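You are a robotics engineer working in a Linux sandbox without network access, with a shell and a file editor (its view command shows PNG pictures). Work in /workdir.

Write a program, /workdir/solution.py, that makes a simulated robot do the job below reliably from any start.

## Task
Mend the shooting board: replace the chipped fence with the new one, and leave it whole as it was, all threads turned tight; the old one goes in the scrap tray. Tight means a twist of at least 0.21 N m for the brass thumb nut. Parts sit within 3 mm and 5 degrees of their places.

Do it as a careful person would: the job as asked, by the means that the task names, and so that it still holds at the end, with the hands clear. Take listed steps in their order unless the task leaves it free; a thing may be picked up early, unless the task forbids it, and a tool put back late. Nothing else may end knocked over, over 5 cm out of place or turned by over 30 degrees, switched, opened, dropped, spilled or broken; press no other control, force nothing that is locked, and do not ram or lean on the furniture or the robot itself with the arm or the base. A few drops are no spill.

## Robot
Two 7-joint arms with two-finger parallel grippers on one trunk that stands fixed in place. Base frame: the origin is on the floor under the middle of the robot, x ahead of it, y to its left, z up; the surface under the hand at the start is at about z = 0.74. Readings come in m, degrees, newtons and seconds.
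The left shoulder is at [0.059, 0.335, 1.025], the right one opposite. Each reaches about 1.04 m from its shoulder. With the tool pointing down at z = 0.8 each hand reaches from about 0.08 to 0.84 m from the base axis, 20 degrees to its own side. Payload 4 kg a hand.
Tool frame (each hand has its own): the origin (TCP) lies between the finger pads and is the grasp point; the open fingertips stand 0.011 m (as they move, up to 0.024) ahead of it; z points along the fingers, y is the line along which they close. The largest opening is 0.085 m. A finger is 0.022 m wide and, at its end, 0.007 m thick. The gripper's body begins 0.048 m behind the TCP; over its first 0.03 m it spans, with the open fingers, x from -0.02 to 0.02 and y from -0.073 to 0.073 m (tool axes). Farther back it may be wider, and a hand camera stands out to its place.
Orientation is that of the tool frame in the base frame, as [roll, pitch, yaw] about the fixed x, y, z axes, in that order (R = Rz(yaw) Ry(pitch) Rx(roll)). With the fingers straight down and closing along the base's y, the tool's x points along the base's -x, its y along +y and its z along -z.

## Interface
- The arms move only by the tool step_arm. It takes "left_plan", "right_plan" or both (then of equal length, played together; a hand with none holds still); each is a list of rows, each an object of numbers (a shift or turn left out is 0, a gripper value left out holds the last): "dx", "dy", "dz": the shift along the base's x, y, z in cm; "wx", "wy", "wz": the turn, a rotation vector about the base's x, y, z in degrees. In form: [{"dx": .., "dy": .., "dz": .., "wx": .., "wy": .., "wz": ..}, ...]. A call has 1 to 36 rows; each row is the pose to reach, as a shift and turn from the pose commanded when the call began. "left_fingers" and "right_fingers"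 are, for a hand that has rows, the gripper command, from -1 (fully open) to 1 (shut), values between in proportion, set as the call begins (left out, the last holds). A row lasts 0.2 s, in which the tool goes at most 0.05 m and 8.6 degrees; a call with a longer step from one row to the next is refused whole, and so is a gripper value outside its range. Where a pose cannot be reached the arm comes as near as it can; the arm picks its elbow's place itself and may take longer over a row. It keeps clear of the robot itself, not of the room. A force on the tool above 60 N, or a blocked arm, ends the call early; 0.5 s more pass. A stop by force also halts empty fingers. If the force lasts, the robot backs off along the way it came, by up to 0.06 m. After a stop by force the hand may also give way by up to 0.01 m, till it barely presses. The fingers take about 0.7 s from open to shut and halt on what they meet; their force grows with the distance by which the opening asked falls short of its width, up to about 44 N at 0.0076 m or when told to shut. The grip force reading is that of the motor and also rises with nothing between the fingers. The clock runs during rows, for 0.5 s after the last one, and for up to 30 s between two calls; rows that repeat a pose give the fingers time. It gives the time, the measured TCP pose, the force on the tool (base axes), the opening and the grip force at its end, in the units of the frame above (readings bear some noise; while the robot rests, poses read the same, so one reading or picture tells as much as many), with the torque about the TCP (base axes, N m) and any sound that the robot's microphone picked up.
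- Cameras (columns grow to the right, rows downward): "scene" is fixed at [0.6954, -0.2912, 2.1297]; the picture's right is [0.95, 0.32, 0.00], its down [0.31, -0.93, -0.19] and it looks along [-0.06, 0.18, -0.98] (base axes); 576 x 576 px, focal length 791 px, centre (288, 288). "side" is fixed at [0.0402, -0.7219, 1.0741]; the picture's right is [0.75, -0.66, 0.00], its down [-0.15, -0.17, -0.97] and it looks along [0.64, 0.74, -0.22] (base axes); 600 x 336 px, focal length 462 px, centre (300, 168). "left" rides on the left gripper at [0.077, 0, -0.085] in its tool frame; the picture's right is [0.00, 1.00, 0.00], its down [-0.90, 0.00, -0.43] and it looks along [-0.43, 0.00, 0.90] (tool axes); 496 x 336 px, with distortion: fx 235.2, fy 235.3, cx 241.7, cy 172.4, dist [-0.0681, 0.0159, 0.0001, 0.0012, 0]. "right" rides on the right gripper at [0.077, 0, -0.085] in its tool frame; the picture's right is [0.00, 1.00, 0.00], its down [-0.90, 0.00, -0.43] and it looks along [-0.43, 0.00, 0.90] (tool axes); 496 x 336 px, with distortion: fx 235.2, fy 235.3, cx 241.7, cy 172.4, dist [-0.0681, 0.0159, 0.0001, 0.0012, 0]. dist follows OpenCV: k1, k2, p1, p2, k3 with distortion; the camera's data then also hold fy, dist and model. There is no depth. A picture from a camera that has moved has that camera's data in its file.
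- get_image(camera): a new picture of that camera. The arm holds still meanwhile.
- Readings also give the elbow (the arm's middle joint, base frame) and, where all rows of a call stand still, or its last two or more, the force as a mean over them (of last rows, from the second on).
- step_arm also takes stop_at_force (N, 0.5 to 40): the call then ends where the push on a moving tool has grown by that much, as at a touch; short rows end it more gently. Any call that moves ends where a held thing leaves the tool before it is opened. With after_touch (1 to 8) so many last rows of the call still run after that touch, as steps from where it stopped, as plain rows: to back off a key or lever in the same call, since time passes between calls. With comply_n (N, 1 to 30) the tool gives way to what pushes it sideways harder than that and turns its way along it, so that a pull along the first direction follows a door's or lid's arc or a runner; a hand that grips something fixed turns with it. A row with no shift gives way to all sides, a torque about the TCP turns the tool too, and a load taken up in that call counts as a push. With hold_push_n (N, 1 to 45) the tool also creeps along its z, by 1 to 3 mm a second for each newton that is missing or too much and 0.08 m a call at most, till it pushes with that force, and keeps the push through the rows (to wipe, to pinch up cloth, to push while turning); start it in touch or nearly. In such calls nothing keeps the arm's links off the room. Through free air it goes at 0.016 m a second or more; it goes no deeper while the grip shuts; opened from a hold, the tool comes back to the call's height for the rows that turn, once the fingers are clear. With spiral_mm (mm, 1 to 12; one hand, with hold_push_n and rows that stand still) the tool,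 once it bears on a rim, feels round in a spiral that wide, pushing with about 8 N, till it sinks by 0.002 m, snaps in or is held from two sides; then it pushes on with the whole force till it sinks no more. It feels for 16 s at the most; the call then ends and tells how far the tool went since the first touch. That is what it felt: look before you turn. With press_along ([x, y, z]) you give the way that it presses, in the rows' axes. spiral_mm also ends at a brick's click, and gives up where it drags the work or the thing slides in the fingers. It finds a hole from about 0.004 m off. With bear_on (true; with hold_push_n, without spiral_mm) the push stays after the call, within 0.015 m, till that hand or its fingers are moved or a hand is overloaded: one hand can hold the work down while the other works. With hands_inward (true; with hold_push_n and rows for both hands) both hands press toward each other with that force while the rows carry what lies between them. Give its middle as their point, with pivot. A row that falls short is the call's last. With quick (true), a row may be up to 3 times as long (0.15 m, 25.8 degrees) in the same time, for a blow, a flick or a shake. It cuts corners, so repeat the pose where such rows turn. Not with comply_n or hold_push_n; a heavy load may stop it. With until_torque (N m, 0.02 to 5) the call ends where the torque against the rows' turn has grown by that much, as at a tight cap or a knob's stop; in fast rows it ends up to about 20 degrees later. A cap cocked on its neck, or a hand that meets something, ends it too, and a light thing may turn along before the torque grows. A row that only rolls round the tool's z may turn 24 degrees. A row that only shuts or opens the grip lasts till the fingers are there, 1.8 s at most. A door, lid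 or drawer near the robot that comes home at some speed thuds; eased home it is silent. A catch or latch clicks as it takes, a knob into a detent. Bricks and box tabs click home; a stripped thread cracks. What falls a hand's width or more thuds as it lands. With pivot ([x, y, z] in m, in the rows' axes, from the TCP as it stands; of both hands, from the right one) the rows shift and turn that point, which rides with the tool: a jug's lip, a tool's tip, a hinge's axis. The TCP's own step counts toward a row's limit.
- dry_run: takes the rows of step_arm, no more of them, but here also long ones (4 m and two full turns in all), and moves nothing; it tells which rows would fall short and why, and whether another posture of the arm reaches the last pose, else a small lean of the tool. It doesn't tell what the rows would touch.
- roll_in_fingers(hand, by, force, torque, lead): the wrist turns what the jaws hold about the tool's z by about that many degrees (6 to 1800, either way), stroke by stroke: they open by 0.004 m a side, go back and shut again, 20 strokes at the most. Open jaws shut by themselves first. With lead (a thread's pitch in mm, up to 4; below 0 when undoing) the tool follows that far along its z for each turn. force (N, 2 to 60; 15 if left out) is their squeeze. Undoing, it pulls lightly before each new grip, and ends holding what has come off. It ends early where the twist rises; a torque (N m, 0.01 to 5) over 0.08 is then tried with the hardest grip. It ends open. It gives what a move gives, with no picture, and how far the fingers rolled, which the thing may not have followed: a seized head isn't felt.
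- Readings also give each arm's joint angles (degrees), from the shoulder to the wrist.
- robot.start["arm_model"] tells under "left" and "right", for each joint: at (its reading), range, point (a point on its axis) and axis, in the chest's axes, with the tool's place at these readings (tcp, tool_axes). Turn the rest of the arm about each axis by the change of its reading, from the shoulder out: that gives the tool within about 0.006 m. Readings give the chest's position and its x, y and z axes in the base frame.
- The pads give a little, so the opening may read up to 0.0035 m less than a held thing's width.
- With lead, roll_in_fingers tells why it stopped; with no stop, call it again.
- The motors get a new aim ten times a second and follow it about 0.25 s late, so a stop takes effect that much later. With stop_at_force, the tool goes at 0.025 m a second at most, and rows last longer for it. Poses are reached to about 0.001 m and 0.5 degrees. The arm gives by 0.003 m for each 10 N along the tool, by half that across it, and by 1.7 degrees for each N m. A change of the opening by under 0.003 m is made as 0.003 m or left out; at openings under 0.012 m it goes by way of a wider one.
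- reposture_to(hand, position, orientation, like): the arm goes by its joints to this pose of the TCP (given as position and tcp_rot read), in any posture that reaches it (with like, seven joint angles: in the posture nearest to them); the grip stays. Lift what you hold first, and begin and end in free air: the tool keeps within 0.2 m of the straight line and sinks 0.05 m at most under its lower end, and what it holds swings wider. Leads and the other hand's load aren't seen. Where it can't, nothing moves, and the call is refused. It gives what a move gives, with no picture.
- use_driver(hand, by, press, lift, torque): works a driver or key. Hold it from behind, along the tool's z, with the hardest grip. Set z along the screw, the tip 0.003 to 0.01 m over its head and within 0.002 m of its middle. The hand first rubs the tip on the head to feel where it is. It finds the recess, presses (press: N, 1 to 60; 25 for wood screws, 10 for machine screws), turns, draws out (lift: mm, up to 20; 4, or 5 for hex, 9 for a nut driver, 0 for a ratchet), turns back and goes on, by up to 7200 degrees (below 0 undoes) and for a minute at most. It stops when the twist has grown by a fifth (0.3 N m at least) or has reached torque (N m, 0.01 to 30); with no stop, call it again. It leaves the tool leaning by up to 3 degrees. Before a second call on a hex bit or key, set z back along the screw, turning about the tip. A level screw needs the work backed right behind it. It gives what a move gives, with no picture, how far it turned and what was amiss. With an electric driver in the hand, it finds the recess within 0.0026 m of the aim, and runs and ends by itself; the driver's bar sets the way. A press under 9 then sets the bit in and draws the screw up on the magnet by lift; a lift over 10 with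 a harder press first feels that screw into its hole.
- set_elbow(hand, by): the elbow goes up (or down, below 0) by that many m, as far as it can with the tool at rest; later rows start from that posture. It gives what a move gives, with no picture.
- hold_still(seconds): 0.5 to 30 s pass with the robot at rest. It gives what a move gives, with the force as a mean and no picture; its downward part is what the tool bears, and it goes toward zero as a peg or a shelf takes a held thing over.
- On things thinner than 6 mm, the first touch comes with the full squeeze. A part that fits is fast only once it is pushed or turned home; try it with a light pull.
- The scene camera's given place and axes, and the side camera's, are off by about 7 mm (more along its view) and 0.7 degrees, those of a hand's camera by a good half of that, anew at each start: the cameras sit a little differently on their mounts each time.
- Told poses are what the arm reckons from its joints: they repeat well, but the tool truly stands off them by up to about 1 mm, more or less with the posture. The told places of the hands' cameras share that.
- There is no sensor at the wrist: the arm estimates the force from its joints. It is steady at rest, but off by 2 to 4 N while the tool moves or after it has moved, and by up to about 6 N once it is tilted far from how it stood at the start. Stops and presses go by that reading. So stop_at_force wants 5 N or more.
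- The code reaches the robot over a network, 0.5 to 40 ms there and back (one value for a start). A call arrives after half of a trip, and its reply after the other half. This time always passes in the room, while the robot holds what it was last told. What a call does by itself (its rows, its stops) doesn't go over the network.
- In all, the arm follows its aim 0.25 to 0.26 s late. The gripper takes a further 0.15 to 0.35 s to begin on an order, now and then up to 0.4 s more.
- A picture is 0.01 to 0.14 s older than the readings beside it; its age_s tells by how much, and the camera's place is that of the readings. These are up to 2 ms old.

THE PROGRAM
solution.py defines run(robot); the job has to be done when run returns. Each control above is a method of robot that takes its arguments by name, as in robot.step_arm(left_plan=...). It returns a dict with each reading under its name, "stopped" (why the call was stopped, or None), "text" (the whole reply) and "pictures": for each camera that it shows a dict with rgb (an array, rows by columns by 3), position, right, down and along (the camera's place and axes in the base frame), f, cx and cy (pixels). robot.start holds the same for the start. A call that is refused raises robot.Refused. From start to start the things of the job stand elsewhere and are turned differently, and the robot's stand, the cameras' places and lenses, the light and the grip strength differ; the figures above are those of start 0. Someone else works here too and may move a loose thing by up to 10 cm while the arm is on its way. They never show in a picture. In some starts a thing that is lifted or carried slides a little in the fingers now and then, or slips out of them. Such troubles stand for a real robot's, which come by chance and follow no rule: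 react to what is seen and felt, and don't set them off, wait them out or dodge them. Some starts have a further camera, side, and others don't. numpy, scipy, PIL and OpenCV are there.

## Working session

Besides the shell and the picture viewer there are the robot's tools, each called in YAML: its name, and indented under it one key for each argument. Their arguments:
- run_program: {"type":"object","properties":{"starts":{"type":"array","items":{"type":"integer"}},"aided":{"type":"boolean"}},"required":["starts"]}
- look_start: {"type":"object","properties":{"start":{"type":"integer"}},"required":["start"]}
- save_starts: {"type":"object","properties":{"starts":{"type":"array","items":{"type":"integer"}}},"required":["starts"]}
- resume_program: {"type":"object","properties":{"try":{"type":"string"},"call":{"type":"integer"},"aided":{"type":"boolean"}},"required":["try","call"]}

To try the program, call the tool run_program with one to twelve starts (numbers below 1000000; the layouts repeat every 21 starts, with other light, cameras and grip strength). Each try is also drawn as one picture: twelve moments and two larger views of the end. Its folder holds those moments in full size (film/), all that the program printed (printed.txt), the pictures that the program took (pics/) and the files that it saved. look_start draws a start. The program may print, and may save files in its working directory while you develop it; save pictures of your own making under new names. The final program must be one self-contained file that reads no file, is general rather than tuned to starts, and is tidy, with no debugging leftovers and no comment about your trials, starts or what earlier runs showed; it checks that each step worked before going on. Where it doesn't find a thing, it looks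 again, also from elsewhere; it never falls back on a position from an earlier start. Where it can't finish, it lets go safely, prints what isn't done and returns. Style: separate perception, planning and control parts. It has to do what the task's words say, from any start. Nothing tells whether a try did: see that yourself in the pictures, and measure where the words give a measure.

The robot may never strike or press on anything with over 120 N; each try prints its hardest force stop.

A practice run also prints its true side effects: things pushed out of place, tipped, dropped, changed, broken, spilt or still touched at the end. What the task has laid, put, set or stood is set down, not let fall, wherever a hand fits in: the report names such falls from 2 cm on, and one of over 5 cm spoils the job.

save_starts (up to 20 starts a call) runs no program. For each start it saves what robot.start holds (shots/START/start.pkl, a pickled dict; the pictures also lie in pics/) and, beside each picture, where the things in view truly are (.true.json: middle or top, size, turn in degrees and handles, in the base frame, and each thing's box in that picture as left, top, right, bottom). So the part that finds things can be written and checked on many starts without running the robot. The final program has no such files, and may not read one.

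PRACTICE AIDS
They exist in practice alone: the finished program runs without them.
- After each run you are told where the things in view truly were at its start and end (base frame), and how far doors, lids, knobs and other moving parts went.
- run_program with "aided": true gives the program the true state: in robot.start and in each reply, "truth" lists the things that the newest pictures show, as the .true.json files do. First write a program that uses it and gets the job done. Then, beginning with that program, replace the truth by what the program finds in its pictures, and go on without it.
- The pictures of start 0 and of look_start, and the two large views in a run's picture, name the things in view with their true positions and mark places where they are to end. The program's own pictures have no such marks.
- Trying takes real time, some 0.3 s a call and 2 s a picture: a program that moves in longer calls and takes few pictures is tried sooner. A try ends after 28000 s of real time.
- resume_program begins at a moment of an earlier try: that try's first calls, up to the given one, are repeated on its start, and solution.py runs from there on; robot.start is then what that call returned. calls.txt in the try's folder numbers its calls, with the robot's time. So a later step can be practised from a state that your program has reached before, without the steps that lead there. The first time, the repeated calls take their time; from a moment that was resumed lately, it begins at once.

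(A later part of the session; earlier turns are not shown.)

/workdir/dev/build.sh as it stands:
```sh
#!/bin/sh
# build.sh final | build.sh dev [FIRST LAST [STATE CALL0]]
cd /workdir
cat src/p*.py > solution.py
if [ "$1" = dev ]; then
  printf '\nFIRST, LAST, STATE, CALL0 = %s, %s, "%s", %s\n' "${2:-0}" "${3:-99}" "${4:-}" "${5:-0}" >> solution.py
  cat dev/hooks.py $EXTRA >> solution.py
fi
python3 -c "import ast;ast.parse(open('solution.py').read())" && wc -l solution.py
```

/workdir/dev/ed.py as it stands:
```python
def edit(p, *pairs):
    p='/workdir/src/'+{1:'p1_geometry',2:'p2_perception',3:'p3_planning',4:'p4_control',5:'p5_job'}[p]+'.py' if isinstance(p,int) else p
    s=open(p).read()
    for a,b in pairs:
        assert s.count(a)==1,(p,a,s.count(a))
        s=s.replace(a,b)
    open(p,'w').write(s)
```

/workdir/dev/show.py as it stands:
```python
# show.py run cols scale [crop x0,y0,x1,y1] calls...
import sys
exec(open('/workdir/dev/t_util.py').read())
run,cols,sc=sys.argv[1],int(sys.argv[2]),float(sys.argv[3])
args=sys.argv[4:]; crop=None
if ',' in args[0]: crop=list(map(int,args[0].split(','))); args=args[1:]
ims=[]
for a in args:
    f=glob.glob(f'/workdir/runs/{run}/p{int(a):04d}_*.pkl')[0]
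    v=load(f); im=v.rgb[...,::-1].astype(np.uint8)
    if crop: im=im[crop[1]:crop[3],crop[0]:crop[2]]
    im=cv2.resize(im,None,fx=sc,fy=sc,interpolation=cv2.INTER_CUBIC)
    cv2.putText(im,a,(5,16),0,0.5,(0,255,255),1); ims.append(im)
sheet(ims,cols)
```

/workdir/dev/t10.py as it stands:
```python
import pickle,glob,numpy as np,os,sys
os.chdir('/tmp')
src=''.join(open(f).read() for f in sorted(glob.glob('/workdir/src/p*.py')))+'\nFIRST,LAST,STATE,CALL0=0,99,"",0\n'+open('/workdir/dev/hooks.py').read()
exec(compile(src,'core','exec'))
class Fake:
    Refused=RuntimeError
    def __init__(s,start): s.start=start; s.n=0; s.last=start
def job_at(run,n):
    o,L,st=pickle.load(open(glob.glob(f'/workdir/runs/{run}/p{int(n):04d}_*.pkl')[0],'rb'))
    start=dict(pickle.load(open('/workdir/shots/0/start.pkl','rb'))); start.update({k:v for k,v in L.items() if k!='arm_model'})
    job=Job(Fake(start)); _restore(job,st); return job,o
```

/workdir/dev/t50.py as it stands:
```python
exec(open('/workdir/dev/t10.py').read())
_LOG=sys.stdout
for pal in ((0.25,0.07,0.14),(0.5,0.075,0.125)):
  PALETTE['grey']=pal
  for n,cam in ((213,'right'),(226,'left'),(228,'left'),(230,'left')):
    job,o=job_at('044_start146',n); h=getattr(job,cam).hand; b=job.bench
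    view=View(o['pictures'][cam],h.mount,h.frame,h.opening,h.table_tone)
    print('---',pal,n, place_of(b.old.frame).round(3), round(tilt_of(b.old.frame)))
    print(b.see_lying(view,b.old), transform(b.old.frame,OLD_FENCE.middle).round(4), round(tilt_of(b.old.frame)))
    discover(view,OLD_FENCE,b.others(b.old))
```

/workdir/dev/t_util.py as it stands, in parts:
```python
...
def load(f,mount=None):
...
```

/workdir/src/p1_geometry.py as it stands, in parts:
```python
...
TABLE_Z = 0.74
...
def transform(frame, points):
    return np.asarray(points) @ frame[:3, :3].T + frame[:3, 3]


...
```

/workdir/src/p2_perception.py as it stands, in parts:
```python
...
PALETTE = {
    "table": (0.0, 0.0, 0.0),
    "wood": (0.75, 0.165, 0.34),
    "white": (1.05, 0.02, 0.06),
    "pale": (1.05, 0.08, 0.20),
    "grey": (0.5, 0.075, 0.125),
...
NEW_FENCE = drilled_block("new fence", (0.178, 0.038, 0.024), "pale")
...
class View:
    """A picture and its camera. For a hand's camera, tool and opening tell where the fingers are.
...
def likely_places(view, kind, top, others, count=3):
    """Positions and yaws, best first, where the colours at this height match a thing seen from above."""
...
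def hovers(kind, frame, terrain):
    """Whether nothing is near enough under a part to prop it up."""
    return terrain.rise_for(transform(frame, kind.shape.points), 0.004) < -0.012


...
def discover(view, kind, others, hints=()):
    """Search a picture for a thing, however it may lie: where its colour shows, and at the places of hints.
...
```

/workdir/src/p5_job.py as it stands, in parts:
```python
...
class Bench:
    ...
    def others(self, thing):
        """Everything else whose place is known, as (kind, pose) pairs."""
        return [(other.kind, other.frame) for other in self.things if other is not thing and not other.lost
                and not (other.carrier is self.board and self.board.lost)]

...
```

```bash
cd /workdir; tail -3 /tmp/bash_jobs.1000/a2863a42c9ed/stdout /tmp/bash_jobs.1000/a2863a42c9ed/stderr; cat > dev/t52.py <<'EOF'
import pickle,numpy as np,collections,sys
A=pickle.load(open('/workdir/out/d_old.pkl','rb')); B=pickle.load(open('/workdir/out/d_new.pkl','rb'))
def cls(x):
    run,n,name,lost,s,c,sp,good,err,t=x
    acc=(s>0.68 and c>0.65 and sp<0.5) if lost else good
    if not acc: return 'none'
    if err is None: return 'noTruth'
    return 'right' if err[0]<0.012 else 'WRONG'
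C=collections.Counter()
for a,b in zip(A,B):
    C[(a[2],cls(a),cls(b))]+=1
    if cls(a)!=cls(b) or cls(b)=='WRONG':
        f=lambda x:f"{cls(x)} s{x[4]:.2f} c{x[5]:.2f}/{x[6]:.2f} e{'-' if x[8] is None else round(x[8][0]*1e3)} t{'-' if x[9] is None else round(x[9])}"
        print(a[:4],'truetilt',None if a[8] is None else a[8][1],'|',f(a),'|',f(b))
for k in sorted(C): print(k,C[k])
EOF
python3 dev/t52.py
```

```text
('032_start69', 406, 'thumb nut', False) truetilt 90 | WRONG s0.68 c1.00/0.00 e15 t4 | WRONG s0.68 c1.00/0.00 e15 t4
('032_start71', 192, 'chipped fence', False) truetilt None | none s0.00 c0.00/0.00 e- t- | right s0.93 c0.40/0.15 e2 t0
('032_start72', 73, 'thumb nut', True) truetilt 58 | WRONG s1.00 c1.00/0.00 e41 t53 | WRONG s1.00 c1.00/0.00 e41 t53
('032_start72', 77, 'thumb nut', True) truetilt 58 | WRONG s0.94 c0.97/0.00 e15 t56 | WRONG s0.94 c0.97/0.00 e15 t56
('032_start72', 100, 'thumb nut', True) truetilt 58 | WRONG s0.98 c0.94/0.00 e12 t55 | WRONG s0.98 c0.94/0.00 e12 t55
('032_start72', 403, 'new fence', False) truetilt 180 | WRONG s0.71 c1.00/0.50 e607 t90 | WRONG s0.68 c1.00/0.50 e652 t90
('032_start73', 80, 'thumb nut', True) truetilt 180 | WRONG s0.86 c1.00/0.00 e38 t14 | WRONG s0.86 c1.00/0.00 e38 t14
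('032_start73', 241, 'chipped fence', False) truetilt 0 | none s0.17 c0.83/0.09 e150 t37 | right s0.95 c0.35/0.25 e1 t0
('033_start75', 209, 'chipped fence', False) truetilt 0 | WRONG s0.72 c0.94/0.00 e13 t1 | WRONG s0.72 c0.94/0.00 e13 t1
('033_start76', 201, 'chipped fence', False) truetilt 0 | none s0.60 c0.67/0.05 e12 t24 | right s0.91 c0.98/0.17 e1 t0
('033_start76', 207, 'chipped fence', False) truetilt 0 | WRONG s0.67 c0.94/0.00 e13 t6 | WRONG s0.72 c1.00/0.00 e219 t47
('033_start77', 207, 'chipped fence', False) truetilt 0 | none s0.69 c0.35/0.05 e42 t84 | right s0.93 c0.74/0.10 e1 t0
('033_start77', 209, 'chipped fence', False) truetilt 0 | WRONG s0.66 c0.64/0.07 e49 t87 | right s0.98 c0.98/0.02 e1 t0
('033_start77', 213, 'chipped fence', False) truetilt 0 | WRONG s0.95 c0.52/0.00 e45 t90 | right s0.93 c0.85/0.05 e1 t0
('033_start83', 194, 'chipped fence', False) truetilt 0 | none s0.12 c0.52/0.00 e201 t0 | right s0.93 c0.62/0.19 e1 t0
('033_start83', 211, 'chipped fence', False) truetilt 0 | none s0.09 c0.90/0.29 e19 t0 | right s1.00 c1.00/0.03 e0 t0
('033_start84', 215, 'chipped fence', False) truetilt 0 | none s0.00 c0.68/0.01 e14 t0 | right s0.97 c1.00/0.00 e1 t0
('034_start87', 422, 'clamping bar', True) truetilt 180 | WRONG s0.98 c1.00/0.00 e29 t5 | WRONG s0.98 c1.00/0.00 e31 t6
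('034_start88', 14, 'new fence', True) truetilt 0 | right s0.85 c1.00/0.00 e3 t0 | WRONG s0.95 c1.00/0.00 e12 t11
('034_start89', 168, 'clamping bar', True) truetilt 8 | WRONG s0.88 c1.00/0.00 e43 t0 | WRONG s0.88 c1.00/0.00 e43 t0
('034_start90', 434, 'clamping bar', True) truetilt 180 | WRONG s0.93 c1.00/0.00 e36 t0 | WRONG s0.93 c1.00/0.00 e36 t0
('034_start93', 238, 'chipped fence', False) truetilt None | none s0.00 c0.00/0.00 e- t- | right s0.95 c0.67/0.08 e2 t0
('034_start93', 541, 'thumb nut', False) truetilt 0 | WRONG s0.74 c0.67/0.00 e23 t7 | WRONG s0.74 c0.67/0.00 e23 t7
('034_start97', 266, 'new fence', True) truetilt 90 | WRONG s0.86 c0.96/0.08 e15 t85 | WRONG s0.86 c0.96/0.07 e15 t85
('034_start97', 321, 'new fence', False) truetilt 0 | right s0.99 c1.00/0.00 e2 t0 | none s0.40 c0.91/0.00 e482 t87
('037_start117', 220, 'chipped fence', False) truetilt 0 | WRONG s0.91 c0.58/0.01 e48 t89 | right s0.95 c0.80/0.07 e4 t0
('038_start93', 201, 'chipped fence', False) truetilt 0 | none s0.12 c0.47/0.04 e10 t90 | right s0.95 c0.71/0.04 e2 t0
('041_start88', 14, 'new fence', True) truetilt 0 | WRONG s0.95 c1.00/0.00 e13 t9 | WRONG s0.93 c1.00/0.00 e14 t10
('041_start88', 262, 'new fence', False) truetilt 0 | WRONG s0.90 c1.00/0.00 e18 t0 | WRONG s0.90 c1.00/0.00 e18 t0
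('041_start93', 265, 'chipped fence', False) truetilt 0 | none s0.27 c0.88/0.00 e189 t14 | right s0.93 c0.58/0.08 e2 t0
('042_start117', 203, 'chipped fence', False) truetilt 0 | WRONG s0.91 c0.68/0.00 e49 t90 | right s0.95 c0.97/0.08 e1 t0
('042_start88', 14, 'new fence', True) truetilt 0 | WRONG s0.94 c1.00/0.00 e13 t11 | WRONG s0.94 c1.00/0.00 e13 t11
('042_start93', 250, 'chipped fence', False) truetilt 0 | none s0.31 c0.67/0.00 e177 t44 | right s0.93 c0.56/0.08 e2 t0
('chipped fence', 'WRONG', 'WRONG') 2
('chipped fence', 'WRONG', 'right') 4
('chipped fence', 'none', 'right') 11
('chipped fence', 'right', 'right') 73
('clamping bar', 'WRONG', 'WRONG') 3
('clamping bar', 'none', 'none') 4
('clamping bar', 'right', 'right') 70
('new fence', 'WRONG', 'WRONG') 5
('new fence', 'none', 'none') 4
('new fence', 'right', 'WRONG') 1
('new fence', 'right', 'none') 1
('new fence', 'right', 'right') 118
('thumb nut', 'WRONG', 'WRONG') 6
('thumb nut', 'none', 'none') 106
('thumb nut', 'right', 'right') 179tail: option used in invalid context -- 3
```

```bash
cd /workdir; grep -n -A8 " 321 PIC" runs/034_start97/log.txt | cut -c1-260;  grep -n -A8 " 207 PIC" runs/033_start76/log.txt | cut -c1-260; python3 dev/show.py 034_start97 1 1.5 321; cp out/a.png out/b.png;  python3 dev/show.py 033_start76 1 1.5 207; python3 -c "
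import cv2,numpy as np
cv2.imwrite('/workdir/out/a.png',np.hstack([cv2.imread('/workdir/out/b.png'),cv2.imread('/workdir/out/a.png')]))"
```

```text
442: 321 PIC right new[400,-52,752]/-90/0 bar[670,-102,779]/-91/0 nut[628,26,780]/37/0 nut[702,36,780]/-74/0 chi[646,311,758]/-102/0 board[640,35,781]/-90/0 tray[645,297,756]/-90/0
443-       fit is_seen_at new fence s0.00 c0.00/0.00 m[670.5,-33.8,784.0] y0.4 t0 d[0.0,0.0,0.0,0.0,0.0,0.0]
444-       fit see_lying new fence s0.28 c0.46/0.45 m[397.5,-66.1,763.7] y-0.2 t50 d[-3.2,-0.4,1.4,0.0,0.0,-0.6]
445-       fit settled new fence s0.24 c0.01/0.00 m[393.6,-67.7,759.4] y-0.1 t90 d[-1.0,2.3,0.4,-0.1,0.2,0.0]
446-       fit settled new fence s0.99 c1.00/0.00 m[398.7,-50.6,752.1] y-0.1 t0 d[-0.0,0.1,0.1,0.2,0.3,0.0]
447-       discover new fence s0.99 c1.00/0.00 m[398.6,-50.6,752.0] y-0.1 t0 1.0s
448- 322 636s r _inject<travel<find n7 p[398.7,-51.2,822.7] h0 e[0.1,-0.6,-0.3,-0.1,-0.0,0.4] F[-0.1,2.1,1.5] Tz0.0 o64.4/0 q[46,34,10,106,-9,40,-30]  
449- 323 PIC right new[400,-52,752]/-90/0 bar[670,-102,779]/-91/0 nut[628,26,780]/37/0 nut[702,36,780]/-74/0 chi[646,311,758]/-102/0 board[640,35,781]/-90/0 tray[645,297,756]/-90/0
450-       fit is_seen_at new fence s0.00 c0.00/0.00 m[670.5,-33.8,784.0] y0.4 t0 d[0.0,0.0,0.0,0.0,0.0,0.0]
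260: 207 PIC left new[597,-207,752]/91/0 bar[669,-100,779]/-90/0 nut[632,33,780]/36/0 nut[703,34,780]/-74/0 chi[672,105,784]/-90/0 board[640,35,781]/-90/0 tray[645,297,756]/-90/0
261-       fit is_seen_at chipped fence s0.02 c0.00/0.00 m[671.4,-34.9,783.9] y0.3 t0 d[0.1,-0.1,-0.1,-0.0,0.1,0.0]
262-       fit see_lying chipped fence s0.00 c0.01/0.03 m[762.9,68.1,752.2] y7.6 t0 d[0.1,-1.0,0.2,0.0,-0.0,0.4]
263-       fit settled chipped fence s0.00 c0.01/0.03 m[762.9,68.0,752.2] y7.6 t0 d[0.0,-0.1,0.0,0.0,-0.0,0.0]
264-       fit settled chipped fence s0.46 c0.95/0.02 m[671.8,102.9,785.1] y0.7 t0 d[-1.2,-1.9,1.1,0.0,-0.1,-0.2]
265-       discover chipped fence s0.68 c0.94/0.02 m[682.2,103.1,792.7] y1.0 t7 6.8s
266- 208 458s l travel<find<_find2 n7 p[682.1,103.1,863.9] h1 e[-0.1,0.0,0.2,-0.1,-0.1,0.1] F[0.1,-0.2,1.2] Tz0.0 o64.3/0 q[20,57,0,46,0,76,-20]  
267- 209 PIC left new[597,-207,752]/91/0 bar[669,-100,779]/-90/0 nut[632,33,780]/36/0 nut[703,34,780]/-74/0 chi[672,105,784]/-90/0 board[640,35,781]/-90/0 tray[645,297,756]/-90/0
268-       fit is_seen_at chipped fence s0.27 c0.00/0.00 m[672.1,-35.4,784.5] y0.0 t0 d[0.8,-0.6,0.5,-0.0,-0.3,-0.2]
```

View /workdir/out/a.png

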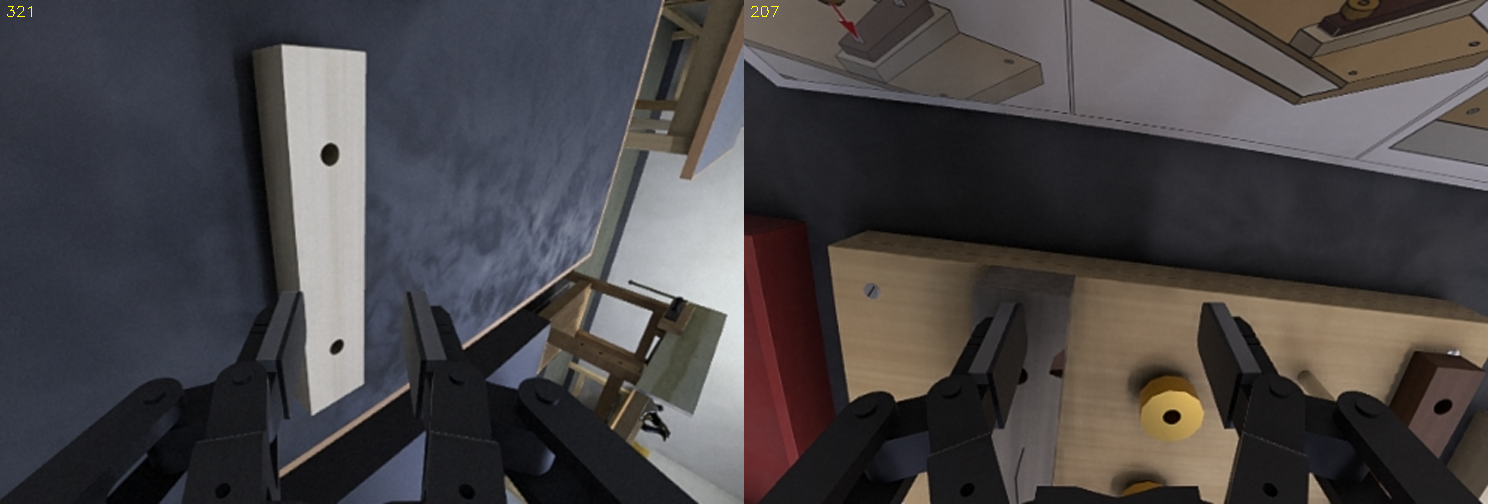

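```bash
cd /workdir; cat > dev/t53.py <<'EOF'
exec(open('/workdir/dev/t10.py').read())
_LOG=sys.stdout
tiles=[]
for pal in ((0.25,0.07,0.14),(0.5,0.075,0.125)):
    PALETTE['grey']=pal
    job,o=job_at('034_start97',321); h=job.right.hand; b=job.bench
    view=View(o['pictures']['right'],h.mount,h.frame,h.opening,None)
    print(view.table_tone,[(p.round(3),y) for p,y in likely_places(view,NEW_FENCE,TABLE_Z+0.039,b.others(b.new))])
    discover(view,NEW_FENCE,b.others(b.new),[b.new.frame])
    im=o['pictures']['right']['rgb'][...,::-1].copy(); im[view.masks['pale']]=(0,255,0); tiles.append(im)
cv2.imwrite('/workdir/out/a.png',np.hstack(tiles))
EOF
python3 dev/t53.py
```

```text
[ 4.165719   -0.06728544 -0.176922  ] [(array([ 0.384, -0.628,  0.779]), np.float64(85.0)), (array([ 0.204, -0.618,  0.779]), np.float64(65.0)), (array([ 0.396, -0.038,  0.779]), np.float64(0.0))]
       fit settled new fence s0.99 c1.00/0.00 m[398.7,-50.6,752.1] y-0.1 t0 d[-0.0,0.1,0.1,0.2,0.3,0.0]
       discover new fence s0.99 c1.00/0.00 m[398.6,-50.6,752.0] y-0.1 t0 0.8s
[ 4.165719   -0.06728544 -0.176922  ] [(array([ 0.384, -0.632,  0.779]), np.float64(85.0)), (array([ 0.334, -0.456,  0.779]), np.float64(5.0)), (array([ 0.32 , -0.562,  0.779]), np.float64(0.0))]
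       fit settled new fence s0.05 c1.00/0.25 m[283.0,-618.8,760.0] y10.2 t90 d[0.2,-0.3,1.0,-0.0,0.1,0.0]
       discover new fence s0.40 c0.91/0.00 m[309.9,-525.1,777.3] y10.2 t87 2.7s
```

View /workdir/out/a.png

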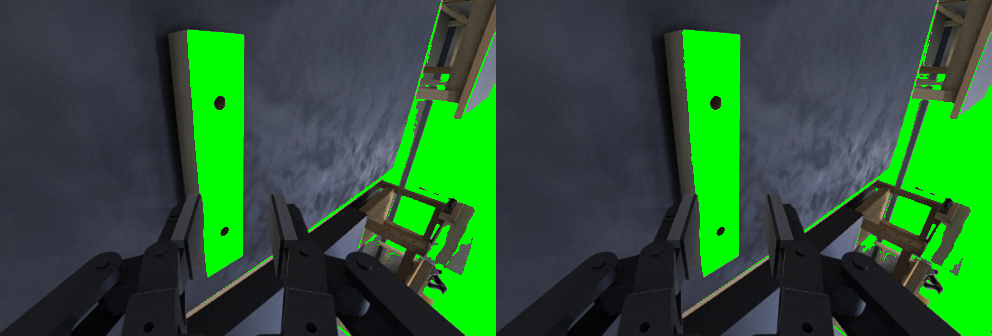

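```bash
cd /workdir; python3 - <<'EOF'
exec(open('/workdir/dev/ed.py').read())
edit(2,('transform(frame, kind.shape.points), 0.004) < -0.012','transform(frame, kind.shape.points), kind.width / 2) < -0.012'))
EOF
python3 dev/t50.py | grep -E "^(---|True|False)"; cat dev/x_inject.py; cat dev/x_shift.py; cat dev/sum.sh
```

```text
--- (0.25, 0.07, 0.14) 213 [0.719 0.006 0.773] 0
True [0.7194 0.006  0.7847] 0
--- (0.25, 0.07, 0.14) 226 [0.7   0.016 0.834] 90
True [0.7212 0.0044 0.784 ] 0
--- (0.25, 0.07, 0.14) 228 [0.721 0.004 0.772] 0
True [0.7212 0.0044 0.784 ] 0
--- (0.25, 0.07, 0.14) 230 [0.712 0.016 0.831] 89
True [0.721  0.0043 0.784 ] 0
--- (0.5, 0.075, 0.125) 213 [0.719 0.006 0.773] 0
True [0.7194 0.006  0.7847] 0
--- (0.5, 0.075, 0.125) 226 [0.7   0.016 0.834] 90
True [0.7212 0.0044 0.784 ] 0
--- (0.5, 0.075, 0.125) 228 [0.721 0.004 0.772] 0
True [0.7212 0.0044 0.784 ] 0
--- (0.5, 0.075, 0.125) 230 [0.712 0.016 0.831] 89
True [0.721  0.0043 0.784 ] 0

import zlib
_INJ = {}
_f2 = Hand.follow
def _inject(self, path, opening=None, **o):
    R = self.robot
    if 'rng' not in _INJ: _INJ['rng'] = np.random.default_rng(zlib.crc32(R.start['pictures']['scene']['rgb'].tobytes()))
    rng = _INJ['rng']
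    who = [f.name for f in traceback.extract_stack()[-2:-5:-1]]
    if self.load is not None and (who[0] == 'travel' and len(path) > 3 and rng.random() < 0.42 or who[:2] == ['move', 'lift'] and rng.random() < 0.08) and _INJ.get(id(self.load), 0) < 3:
        _INJ[id(self.load)] = _INJ.get(id(self.load), 0) + 1
        k = int(rng.integers(1, len(path))) if len(path) > 1 else 1
        load = self.load
        if k > 1 and not _f2(self, path[:k - 1], **o): return False
        _log('#### injected drop of', load.kind.name, who)
        self.load = None
        _f2(self, path[k - 1:k + 2], self.width + 0.02)
        load.lose()
        raise Trouble('INJECTED ' + load.kind.name)
    return _f2(self, path, opening, **o)
Hand.follow = _inject

import zlib
_SH = {}
def _rng(R):
    if 'rng' not in _SH: _SH['rng'] = np.random.default_rng(zlib.crc32(R.start['pictures']['scene']['rgb'].tobytes()))
    return _SH['rng']
def _shift(handler, thing, why):
    rng = _rng(handler.hand.robot)
    if thing.lost or _SH.get(id(thing), 0) >= 2: return
    _SH[id(thing)] = _SH.get(id(thing), 0) + 1
    a, d = rng.uniform(0, 2 * np.pi), rng.uniform(0.02, 0.10)
    turn = rng.uniform(-20, 20) if thing.kind is not BOARD else rng.uniform(-5, 5)
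    frame = displaced(thing.frame, np.array([d * np.cos(a), d * np.sin(a), 0, 0, 0, turn]))
    if thing.seat is not None:
        z = handler.bench.terrain(thing).heights([place_of(frame)])[0]
        frame = raised(frame, z - thing.kind.lowest_z(frame))
    _log('#### shifted belief of', thing.kind.name, why, round(d * 1e3), round(np.degrees(a)), round(turn))
    print('shifted', thing.kind.name, why, round(d * 1e3))
    handler.bench.lay(thing, frame)
_find = Handler.find
def _find2(self, thing):
    rng = _rng(self.hand.robot)
    if not thing.fitted and rng.random() < 0.5: _shift(self, thing, 'before find')
    elif thing.fitted and rng.random() < 0.12: _shift(self, self.bench.board, 'before find')
    return _find(self, thing)
Handler.find = _find2
#!/bin/sh
# sum.sh RUNPREFIX: troubles per start, with step and call
for d in /workdir/runs/$1_*; do
  echo "$(basename $d): $(awk '/^====/{step=$0; sub(/^==== /,"",step); sub(/ at call.*/,"",step)} $1 ~ /^[0-9]+$/{n=$1} /^!!!!/{t=$0; sub(/^!!!! /,"",t); printf "[%s @%s %s] ", step, n, t}' $d/log.txt | sed "s/Trouble//g; s/screw on and tighten/tighten/g; s/the //g")"
done
```

```bash
cd /workdir; EXTRA=dev/x_inject.py dev/build.sh dev; grep -n "^ATTEMPTS" solution.py
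```

```text
1915 solution.py
1106:ATTEMPTS = 10
```

run_program:
  starts: [146,136,138,139,140,141,143,144]
  aided: true

```text
start 146: the program ran to its end; ended at 1067 s after 612 calls; force stops 0; side effects: none; picture: runs/045_start146/film.png
truly, at the start (base frame, m): new fence middle [0.748, -0.388, 0.752], turned -145.0 degrees; clamping bar middle [0.72, -0.135, 0.803], turned -90.0 degrees; brass thumb nut middle [0.67, -0.135, 0.818], turned -90.0 degrees; brass thumb nut middle [0.77, -0.135, 0.818], turned -90.0 degrees; chipped fence middle [0.72, -0.135, 0.784], turned -90.0 degrees; scrap tray top [0.695, 0.197, 0.746], turned -90.0 degrees; scrap tray middle [0.695, 0.197, 0.756], turned -90.0 degrees; shooting board middle [0.69, -0.065, 0.781], turned -90.0 degrees
truly, at the end (base frame, m): new fence middle [0.718, -0.135, 0.784], turned -91.0 degrees; clamping bar middle [0.72, -0.135, 0.803], turned -90.0 degrees; brass thumb nut middle [0.669, -0.136, 0.818], turned -112.0 degrees; brass thumb nut middle [0.769, -0.136, 0.818], turned -117.0 degrees; chipped fence middle [0.695, 0.197, 0.758], turned -90.0 degrees; scrap tray top [0.695, 0.197, 0.746], turned -90.0 degrees; scrap tray middle [0.695, 0.197, 0.756], turned -90.0 degrees
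Trouble: INJECTED thumb nut.
Trouble: INJECTED thumb nut.
Trouble: the chipped fence left the fingers.
Trouble: INJECTED chipped fence.
Trouble: INJECTED thumb nut.
Trouble: INJECTED thumb nut.
The board is mended.
sim 1066.6 calls 612 real 1666

start 136: the program ran to its end; ended at 1189 s after 689 calls; force stops 0; side effects: none; picture: runs/045_start136/film.png
truly, at the start (base frame, m): new fence middle [0.568, -0.2, 0.752], turned 71.0 degrees; clamping bar middle [0.67, 0.015, 0.803], turned -90.0 degrees; brass thumb nut middle [0.62, 0.015, 0.818], turned -90.0 degrees; brass thumb nut middle [0.72, 0.015, 0.818], turned -90.0 degrees; chipped fence middle [0.67, 0.015, 0.784], turned -90.0 degrees; scrap tray top [0.645, 0.347, 0.746], turned -90.0 degrees; scrap tray middle [0.645, 0.347, 0.756], turned -90.0 degrees; shooting board middle [0.64, 0.085, 0.781], turned -90.0 degrees
truly, at the end (base frame, m): new fence middle [0.671, 0.015, 0.784], turned -90.0 degrees; clamping bar middle [0.671, 0.016, 0.803], turned -90.0 degrees; brass thumb nut middle [0.621, 0.015, 0.818], turned -126.0 degrees; brass thumb nut middle [0.721, 0.015, 0.818], turned -70.0 degrees; chipped fence middle [0.645, 0.348, 0.758], turned -90.0 degrees; scrap tray top [0.645, 0.347, 0.746], turned -90.0 degrees; scrap tray middle [0.645, 0.347, 0.756], turned -90.0 degrees
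Trouble: INJECTED thumb nut.
Trouble: INJECTED chipped fence.
Trouble: INJECTED chipped fence.
Trouble: INJECTED chipped fence.
Trouble: INJECTED new fence.
The board is mended.
sim 1189.2 calls 689 real 1677

start 138: the program ran to its end; ended at 1320 s after 790 calls; force stops 0; side effects: none; picture: runs/045_start138/film.png
truly, at the start (base frame, m): new fence middle [0.781, -0.425, 0.752], turned -158.0 degrees; clamping bar middle [0.72, -0.185, 0.803], turned -90.0 degrees; brass thumb nut middle [0.67, -0.185, 0.818], turned -90.0 degrees; brass thumb nut middle [0.77, -0.185, 0.818], turned -90.0 degrees; chipped fence middle [0.72, -0.185, 0.784], turned -90.0 degrees; scrap tray top [0.695, 0.147, 0.746], turned -90.0 degrees; scrap tray middle [0.695, 0.147, 0.756], turned -90.0 degrees; shooting board middle [0.69, -0.115, 0.781], turned -90.0 degrees
truly, at the end (base frame, m): new fence middle [0.721, -0.185, 0.784], turned -90.0 degrees; clamping bar middle [0.72, -0.185, 0.803], turned -90.0 degrees; brass thumb nut middle [0.67, -0.185, 0.818], turned -114.0 degrees; brass thumb nut middle [0.77, -0.185, 0.818], turned -104.0 degrees; chipped fence middle [0.696, 0.147, 0.758], turned -90.0 degrees; scrap tray top [0.695, 0.147, 0.746], turned -90.0 degrees
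Trouble: INJECTED thumb nut.
Trouble: INJECTED thumb nut.
Trouble: INJECTED chipped fence.
Trouble: the chipped fence is held by its corners.
Trouble: INJECTED chipped fence.
Trouble: INJECTED chipped fence.
Trouble: INJECTED clamping bar.
Trouble: INJECTED clamping bar.
Trouble: INJECTED clamping bar.
Trouble: INJECTED thumb nut.
Trouble: INJECTED thumb nut.
Trouble: INJECTED thumb nut.
The board is mended.
sim 1319.8 calls 790 real 1851

start 139: the program ran to its end; ended at 1038 s after 579 calls; force stops 0; side effects: none; picture: runs/045_start139/film.png
truly, at the start (base frame, m): new fence middle [0.597, -0.207, 0.752], turned 91.0 degrees; clamping bar middle [0.67, -0.035, 0.803], turned -90.0 degrees; brass thumb nut middle [0.62, -0.035, 0.818], turned -90.0 degrees; brass thumb nut middle [0.72, -0.035, 0.818], turned -90.0 degrees; chipped fence middle [0.67, -0.035, 0.784], turned -90.0 degrees; scrap tray top [0.645, 0.297, 0.746], turned -90.0 degrees; shooting board middle [0.64, 0.035, 0.781], turned -90.0 degrees; scrap tray middle [0.645, 0.297, 0.756], turned -90.0 degrees
truly, at the end (base frame, m): new fence middle [0.67, -0.035, 0.784], turned 90.0 degrees; clamping bar middle [0.67, -0.035, 0.803], turned 90.0 degrees; brass thumb nut middle [0.62, -0.035, 0.818], turned -71.0 degrees; brass thumb nut middle [0.72, -0.035, 0.818], turned -90.0 degrees; chipped fence middle [0.645, 0.297, 0.758], turned -90.0 degrees; scrap tray top [0.645, 0.297, 0.746], turned -90.0 degrees; scrap tray middle [0.645, 0.297, 0.756], turned -90.0 degrees
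Trouble: INJECTED thumb nut.
Trouble: INJECTED thumb nut.
Trouble: INJECTED chipped fence.
Trouble: INJECTED chipped fence.
Trouble: the chipped fence is held by its corners.
Trouble: INJECTED clamping bar.
The board is mended.
sim 1037.8 calls 579 real 1540

start 140: the program ran to its end; ended at 1129 s after 645 calls; force stops 0; side effects: none; picture: runs/045_start140/film.png
truly, at the start (base frame, m): new fence middle [0.567, -0.385, 0.752], turned -170.0 degrees; clamping bar middle [0.72, -0.135, 0.803], turned -90.0 degrees; brass thumb nut middle [0.67, -0.135, 0.818], turned -90.0 degrees; brass thumb nut middle [0.77, -0.135, 0.818], turned -90.0 degrees; chipped fence middle [0.72, -0.135, 0.784], turned -90.0 degrees; scrap tray top [0.695, 0.197, 0.746], turned -90.0 degrees; scrap tray middle [0.695, 0.197, 0.756], turned -90.0 degrees; shooting board middle [0.69, -0.065, 0.781], turned -90.0 degrees
truly, at the end (base frame, m): new fence middle [0.719, -0.135, 0.784], turned -90.0 degrees; clamping bar middle [0.721, -0.135, 0.803], turned -90.0 degrees; brass thumb nut middle [0.67, -0.135, 0.818], turned -140.0 degrees; brass thumb nut middle [0.77, -0.135, 0.818], turned -67.0 degrees; chipped fence middle [0.695, 0.196, 0.758], turned -90.0 degrees; scrap tray top [0.695, 0.197, 0.746], turned -90.0 degrees; scrap tray middle [0.695, 0.197, 0.756], turned -90.0 degrees
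Trouble: INJECTED clamping bar.
Trouble: INJECTED chipped fence.
Trouble: INJECTED clamping bar.
Trouble: INJECTED thumb nut.
Trouble: INJECTED thumb nut.
The board is mended.
sim 1128.8 calls 645 real 1686

start 141: the program ran to its end; ended at 1033 s after 588 calls; force stops 0; side effects: none; picture: runs/045_start141/film.png
truly, at the start (base frame, m): new fence middle [0.575, -0.281, 0.752], turned -33.0 degrees; clamping bar middle [0.62, -0.035, 0.803], turned -90.0 degrees; brass thumb nut middle [0.57, -0.035, 0.818], turned -90.0 degrees; brass thumb nut middle [0.67, -0.035, 0.818], turned -90.0 degrees; chipped fence middle [0.62, -0.035, 0.784], turned -90.0 degrees; scrap tray top [0.595, 0.297, 0.746], turned -90.0 degrees; scrap tray middle [0.595, 0.297, 0.756], turned -90.0 degrees; shooting board middle [0.59, 0.035, 0.781], turned -90.0 degrees
truly, at the end (base frame, m): new fence middle [0.62, -0.034, 0.784], turned -90.0 degrees; clamping bar middle [0.62, -0.035, 0.803], turned -90.0 degrees; brass thumb nut middle [0.57, -0.035, 0.818], turned 52.0 degrees; brass thumb nut middle [0.67, -0.035, 0.818], turned -70.0 degrees; chipped fence middle [0.595, 0.297, 0.758], turned 90.0 degrees; scrap tray top [0.595, 0.297, 0.746], turned -90.0 degrees; scrap tray middle [0.595, 0.297, 0.756], turned -90.0 degrees
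Trouble: INJECTED chipped fence.
Trouble: INJECTED chipped fence.
Trouble: INJECTED chipped fence.
Trouble: INJECTED clamping bar.
Trouble: INJECTED thumb nut.
Trouble: INJECTED thumb nut.
The board is mended.
sim 1033.2 calls 588 real 1620

start 143: the program ran to its end; ended at 1064 s after 606 calls; force stops 0; side effects: none; picture: runs/045_start143/film.png
truly, at the start (base frame, m): new fence middle [0.671, -0.325, 0.752], turned 111.0 degrees; clamping bar middle [0.67, -0.135, 0.803], turned -90.0 degrees; brass thumb nut middle [0.62, -0.135, 0.818], turned -90.0 degrees; brass thumb nut middle [0.72, -0.135, 0.818], turned -90.0 degrees; chipped fence middle [0.67, -0.135, 0.784], turned -90.0 degrees; scrap tray top [0.645, 0.197, 0.746], turned -90.0 degrees; scrap tray middle [0.645, 0.197, 0.756], turned -90.0 degrees; shooting board middle [0.64, -0.065, 0.781], turned -90.0 degrees; shooting board leaflet middle [0.89, -0.02, 0.873], turned -90.0 degrees
truly, at the end (base frame, m): new fence middle [0.671, -0.135, 0.784], turned 90.0 degrees; clamping bar middle [0.671, -0.135, 0.803], turned -90.0 degrees; brass thumb nut middle [0.62, -0.135, 0.818], turned 129.0 degrees; brass thumb nut middle [0.72, -0.135, 0.818], turned -70.0 degrees; chipped fence middle [0.647, 0.194, 0.758], turned -88.0 degrees; scrap tray top [0.645, 0.197, 0.746], turned -90.0 degrees; scrap tray middle [0.645, 0.197, 0.756], turned -90.0 degrees
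Trouble: INJECTED thumb nut.
Trouble: INJECTED thumb nut.
Trouble: INJECTED clamping bar.
Trouble: INJECTED chipped fence.
Trouble: INJECTED chipped fence.
Trouble: INJECTED chipped fence.
Trouble: INJECTED new fence.
Trouble: INJECTED thumb nut.
Trouble: INJECTED thumb nut.
The board is mended.
sim 1064.0 calls 606 real 1639

start 144: the program ran to its end; ended at 763 s after 376 calls; force stops 0; side effects: none; picture: runs/045_start144/film.png
truly, at the start (base frame, m): new fence middle [0.575, -0.316, 0.752], turned 35.0 degrees; clamping bar middle [0.62, -0.085, 0.803], turned -90.0 degrees; brass thumb nut middle [0.57, -0.085, 0.818], turned -90.0 degrees; brass thumb nut middle [0.67, -0.085, 0.818], turned -90.0 degrees; chipped fence middle [0.62, -0.085, 0.784], turned -90.0 degrees; scrap tray top [0.595, 0.247, 0.746], turned -90.0 degrees; scrap tray middle [0.595, 0.247, 0.756], turned -90.0 degrees; shooting board middle [0.59, -0.015, 0.781], turned -90.0 degrees
truly, at the end (base frame, m): new fence middle [0.575, -0.316, 0.752], turned 35.0 degrees; clamping bar middle [0.621, -0.151, 0.779], turned -90.0 degrees; brass thumb nut middle [0.578, -0.028, 0.78], turned -45.0 degrees; brass thumb nut middle [0.649, -0.015, 0.78], turned -35.0 degrees; chipped fence middle [0.579, 0.225, 0.782], turned -90.0 degrees; scrap tray middle [0.595, 0.247, 0.756], turned -90.0 degrees
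Trouble: INJECTED thumb nut.
Trouble: INJECTED chipped fence.
Trouble: INJECTED chipped fence.
Trouble: INJECTED chipped fence.
Trouble: the chipped fence is nowhere to be seen.
Trouble: the chipped fence is nowhere to be seen.
Trouble: the chipped fence does not stay in one place.
Trouble: the chipped fence is nowhere to be seen.
Trouble: the chipped fence is nowhere to be seen.
Trouble: the chipped fence is nowhere to be seen.
Trouble: the chipped fence is nowhere to be seen.
Trouble: the chipped fence is nowhere to be seen.
Not done: lay the chipped fence in the scrap tray; fit the new fence; fit the clamping bar; screw on and tighten the far nut; screw on and tighten the near nut; check the mended board.
sim 763.2 calls 376 real 1093
```

```bash
cd /workdir; n=$(grep -n "injected drop" runs/045_start144/log.txt | tail -1 | cut -d: -f1); tail -n +$n runs/045_start144/log.txt | grep -E "PIC|discover|settled|see_lying|!!!!" | head -70 | cut -c1-230
```

```text
!!!! Trouble('INJECTED chipped fence')
 222 PIC left new[575,-316,752]/35/0 bar[621,-151,779]/-90/0 nut[578,-28,780]/-45/0 nut[649,-15,780]/-35/0 chi[579,225,782]/-90/74 tray[595,247,756]/-90/0 board[590,-15,781]/-90/0
       fit see_lying scrap tray s0.82 c0.74/0.00 m[595.9,247.0,756.1] y-0.1 t0 d[-0.1,-0.0,0.1,0.0,0.1,0.0]
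       discover scrap tray s0.82 c0.74/0.00 m[595.9,247.0,756.1] y-0.1 t0 0.5s
 224 PIC left new[575,-316,752]/35/0 bar[621,-151,779]/-90/0 nut[578,-28,780]/-45/0 nut[649,-15,780]/-35/0 chi[579,225,782]/-90/74 tray[595,247,756]/-90/0 board[590,-15,781]/-90/0
       fit settled chipped fence s0.29 c0.95/0.22 m[588.7,220.2,764.7] y149.8 t90 d[0.3,1.7,-0.2,-0.1,-0.1,-0.8]
       discover chipped fence s0.59 c0.93/0.05 m[596.6,219.7,793.5] y150.7 t82 2.4s
 226 PIC left new[575,-316,752]/35/0 bar[621,-151,779]/-90/0 nut[578,-28,780]/-45/0 nut[649,-15,780]/-35/0 chi[579,225,782]/-90/74 board[590,-15,781]/-90/0 tray[595,247,756]/-90/0
       fit settled chipped fence s0.35 c0.88/0.28 m[583.0,231.4,765.1] y147.8 t90 d[0.1,-2.5,0.1,-0.0,-0.1,0.5]
       discover chipped fence s0.70 c1.00/0.03 m[580.0,223.4,803.1] y147.3 t82 2.0s
 228 PIC left new[575,-316,752]/35/0 bar[621,-151,779]/-90/0 nut[578,-28,780]/-45/0 nut[649,-15,780]/-35/0 chi[579,225,782]/-90/74 tray[595,247,756]/-90/0 board[590,-15,781]/-90/0
       fit see_lying chipped fence s0.11 c0.79/0.05 m[579.9,225.4,804.1] y147.2 t82 d[-0.2,2.0,1.0,0.0,0.0,-0.1]
       fit settled chipped fence s0.08 c0.91/0.49 m[562.7,235.9,765.5] y147.2 t90 d[-0.2,-1.1,0.5,0.0,0.0,0.0]
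       fit settled chipped fence s0.15 c0.92/0.66 m[566.6,233.2,765.0] y150.4 t90 d[-0.1,-1.9,0.0,0.0,-0.0,-0.3]
       discover chipped fence s0.50 c0.87/0.09 m[579.1,226.4,795.1] y150.7 t88 2.4s
 230 PIC left new[575,-316,752]/35/0 bar[621,-151,779]/-90/0 nut[578,-28,780]/-45/0 nut[649,-15,780]/-35/0 chi[579,225,782]/-90/74 tray[595,247,756]/-90/0 board[590,-15,781]/-90/0
       fit settled chipped fence s0.17 c0.92/0.46 m[566.5,238.2,764.9] y150.8 t90 d[0.8,1.0,-0.1,-0.1,-0.1,1.0]
       discover chipped fence s0.69 c1.00/0.11 m[578.1,230.6,807.0] y149.8 t87 2.2s
 232 PIC left new[575,-316,752]/35/0 bar[621,-151,779]/-90/0 nut[578,-28,780]/-45/0 nut[649,-15,780]/-35/0 chi[579,225,782]/-90/74 board[590,-15,781]/-90/0 tray[595,247,756]/-90/0
       fit settled chipped fence s0.29 c0.94/0.23 m[580.8,233.6,764.5] y157.1 t90 d[0.9,-1.0,-0.5,0.0,0.0,-0.1]
       discover chipped fence s0.64 c0.91/0.01 m[576.2,220.8,815.6] y157.3 t84 2.0s
 234 PIC left new[575,-316,752]/35/0 bar[621,-151,779]/-90/0 nut[578,-28,780]/-45/0 nut[649,-15,780]/-35/0 chi[579,225,782]/-90/74 tray[595,247,756]/-90/0
       fit settled chipped fence s0.09 c0.85/0.00 m[600.6,228.7,758.5] y151.1 t0 d[0.4,0.9,0.5,-0.1,-0.2,0.5]
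       discover chipped fence s0.73 c1.00/0.01 m[570.4,218.1,811.0] y150.5 t41 2.8s
 236 PIC left new[575,-316,752]/35/0 bar[621,-151,779]/-90/0 nut[578,-28,780]/-45/0 nut[649,-15,780]/-35/0 chi[579,225,782]/-90/74 board[590,-15,781]/-90/0
       fit settled chipped fence s0.32 c0.97/0.32 m[579.0,243.1,757.9] y151.4 t0 d[-0.3,-0.2,-0.1,-0.1,-0.2,0.3]
       discover chipped fence s0.47 c0.96/0.00 m[577.0,220.2,791.5] y151.1 t13 2.0s
 237 PIC scene new[575,-316,752]/35/0 bar[621,-151,779]/-90/0 nut[578,-28,780]/-45/0 nut[649,-15,780]/-35/0 chi[579,225,782]/-90/74 board[590,-15,781]/-90/0
       fit settled chipped fence s0.51 c0.98/0.01 m[590.1,230.8,765.3] y154.0 t90 d[1.8,-2.1,0.3,0.2,0.4,-1.7]
       discover chipped fence s0.69 c0.99/0.01 m[577.5,224.2,810.9] y155.6 t83 3.2s
!!!! Trouble('the chipped fence is nowhere to be seen')
 242 PIC left new[575,-316,752]/35/0 bar[621,-151,779]/-90/0 nut[578,-28,780]/-45/0 nut[649,-15,780]/-35/0 chi[579,225,782]/-90/74 tray[595,247,756]/-90/0 board[590,-15,781]/-90/0
       fit see_lying scrap tray s0.83 c0.70/0.00 m[596.2,246.9,756.1] y-0.1 t0 d[0.3,-0.1,0.1,-0.0,0.1,-0.0]
       discover scrap tray s0.83 c0.70/0.00 m[596.2,246.9,756.1] y-0.1 t0 0.6s
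 244 PIC left new[575,-316,752]/35/0 bar[621,-151,779]/-90/0 nut[578,-28,780]/-45/0 nut[649,-15,780]/-35/0 chi[579,225,782]/-90/74 tray[595,247,756]/-90/0 board[590,-15,781]/-90/0
       fit settled chipped fence s0.25 c0.92/0.44 m[567.3,237.8,765.7] y150.9 t90 d[1.7,0.6,0.7,-0.0,-0.0,1.0]
       discover chipped fence s0.66 c0.99/0.08 m[578.2,230.6,807.1] y149.9 t88 2.4s
 246 PIC left new[575,-316,752]/35/0 bar[621,-151,779]/-90/0 nut[578,-28,780]/-45/0 nut[649,-15,780]/-35/0 chi[579,225,782]/-90/74 board[590,-15,781]/-90/0 tray[595,247,756]/-90/0
       fit settled chipped fence s0.22 c0.98/0.01 m[583.7,232.5,765.8] y151.1 t90 d[0.2,-2.0,0.8,0.0,-0.1,0.3]
       discover chipped fence s0.58 c1.00/0.00 m[582.2,230.2,780.5] y150.8 t84 1.8s
 248 PIC left new[575,-316,752]/35/0 bar[621,-151,779]/-90/0 nut[578,-28,780]/-45/0 nut[649,-15,780]/-35/0 chi[579,225,782]/-90/74 tray[595,247,756]/-90/0
       fit settled chipped fence s0.11 c0.88/0.05 m[590.6,232.6,758.3] y150.4 t0 d[-0.1,1.0,0.3,-0.1,-0.1,0.3]
       discover chipped fence s0.64 c0.88/0.01 m[584.7,229.4,769.1] y150.1 t40 2.7s
 250 PIC left new[575,-316,752]/35/0 bar[621,-151,779]/-90/0 nut[578,-28,780]/-45/0 nut[649,-15,780]/-35/0 chi[579,225,782]/-90/74 board[590,-15,781]/-90/0
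       fit settled chipped fence s0.51 c0.98/0.00 m[583.2,240.0,765.0] y157.1 t90 d[1.3,-0.5,-0.0,-0.1,-0.3,0.4]
       discover chipped fence s0.51 c0.98/0.00 m[583.2,240.0,765.0] y157.1 t90 1.9s
 251 PIC scene new[575,-316,752]/35/0 bar[621,-151,779]/-90/0 nut[578,-28,780]/-45/0 nut[649,-15,780]/-35/0 chi[579,225,782]/-90/74 board[590,-15,781]/-90/0
       fit settled chipped fence s0.26 c0.88/0.12 m[592.2,228.7,758.4] y149.5 t0 d[1.6,-0.8,0.4,0.1,0.1,-0.4]
       discover chipped fence s0.64 c0.99/0.00 m[583.5,223.7,788.8] y150.0 t21 2.2s
!!!! Trouble('the chipped fence is nowhere to be seen')
 256 PIC left new[575,-316,752]/35/0 bar[621,-151,779]/-90/0 nut[578,-28,780]/-45/0 nut[649,-15,780]/-35/0 chi[579,225,782]/-90/74 tray[595,247,756]/-90/0 board[590,-15,781]/-90/0
       fit see_lying scrap tray s0.83 c0.73/0.00 m[596.2,246.8,756.3] y-0.1 t0 d[-0.0,-0.1,0.3,-0.0,0.1,-0.0]
       discover scrap tray s0.83 c0.73/0.00 m[596.2,246.8,756.3] y-0.1 t0 0.5s
 258 PIC left new[575,-316,752]/35/0 bar[621,-151,779]/-90/0 nut[578,-28,780]/-45/0 nut[649,-15,780]/-35/0 chi[579,225,782]/-90/74 tray[595,247,756]/-90/0 board[590,-15,781]/-90/0
       fit settled chipped fence s0.27 c0.92/0.45 m[567.4,237.8,765.6] y150.9 t90 d[1.3,0.7,0.6,-0.1,-0.1,1.0]
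       discover chipped fence s0.71 c0.99/0.08 m[578.5,230.7,806.9] y149.9 t88 2.3s
 260 PIC left new[575,-316,752]/35/0 bar[621,-151,779]/-90/0 nut[578,-28,780]/-45/0 nut[649,-15,780]/-35/0 chi[579,225,782]/-90/74 tray[595,247,756]/-90/0 board[590,-15,781]/-90/0
       fit see_lying chipped fence s0.34 c0.95/0.00 m[576.9,229.7,802.5] y149.2 t87 d[-1.7,-0.9,-4.4,1.7,2.2,-0.6]
       fit settled chipped fence s0.02 c0.87/0.50 m[560.2,238.3,765.5] y148.9 t90 d[-0.1,-0.8,0.5,0.0,-0.0,-0.3]
       fit settled chipped fence s0.56 c0.99/0.42 m[580.8,230.7,765.9] y151.6 t90 d[2.2,-0.1,0.9,-0.1,-0.1,0.5]
       discover chipped fence s0.75 c0.99/0.42 m[581.0,229.4,771.8] y151.1 t88 2.4s
 262 PIC left new[575,-316,752]/35/0 bar[621,-151,779]/-90/0 nut[578,-28,780]/-45/0 nut[649,-15,780]/-35/0 chi[579,225,782]/-90/74 tray[595,247,756]/-90/0 board[590,-15,781]/-90/0
       fit see_lying chipped fence s0.41 c0.99/0.41 m[581.6,228.9,775.6] y150.9 t88 d[0.7,-0.6,3.9,-1.2,-2.2,-0.2]
       fit settled chipped fence s0.19 c0.97/0.51 m[576.5,231.4,765.7] y149.9 t90 d[-0.4,-0.0,0.7,-0.0,-0.1,-0.9]
       fit settled chipped fence s0.06 c0.87/0.43 m[562.7,237.3,765.6] y154.1 t90 d[0.6,0.3,0.6,-0.0,-0.0,0.3]
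       discover chipped fence s0.57 c0.87/0.20 m[579.7,227.6,797.2] y153.8 t90 2.3s
 264 PIC left new[575,-316,752]/35/0 bar[621,-151,779]/-90/0 nut[578,-28,780]/-45/0 nut[649,-15,780]/-35/0 chi[579,225,782]/-90/74 tray[595,247,756]/-90/0 board[590,-15,781]/-90/0
       fit settled chipped fence s0.47 c0.99/0.10 m[577.0,225.9,765.4] y148.7 t90 d[2.2,-1.7,0.4,-0.0,-0.1,-0.7]
       discover chipped fence s0.66 c0.95/0.03 m[581.9,227.4,788.2] y149.4 t87 2.6s
 266 PIC left new[575,-316,752]/35/0 bar[621,-151,779]/-90/0 nut[578,-28,780]/-45/0 nut[649,-15,780]/-35/0 chi[579,225,782]/-90/74 board[590,-15,781]/-90/0 tray[595,247,756]/-90/0
```

```bash
cd /workdir; python3 dev/show.py 045_start144 2 1.5 222 224 228 260
```

```text
(no output)
```

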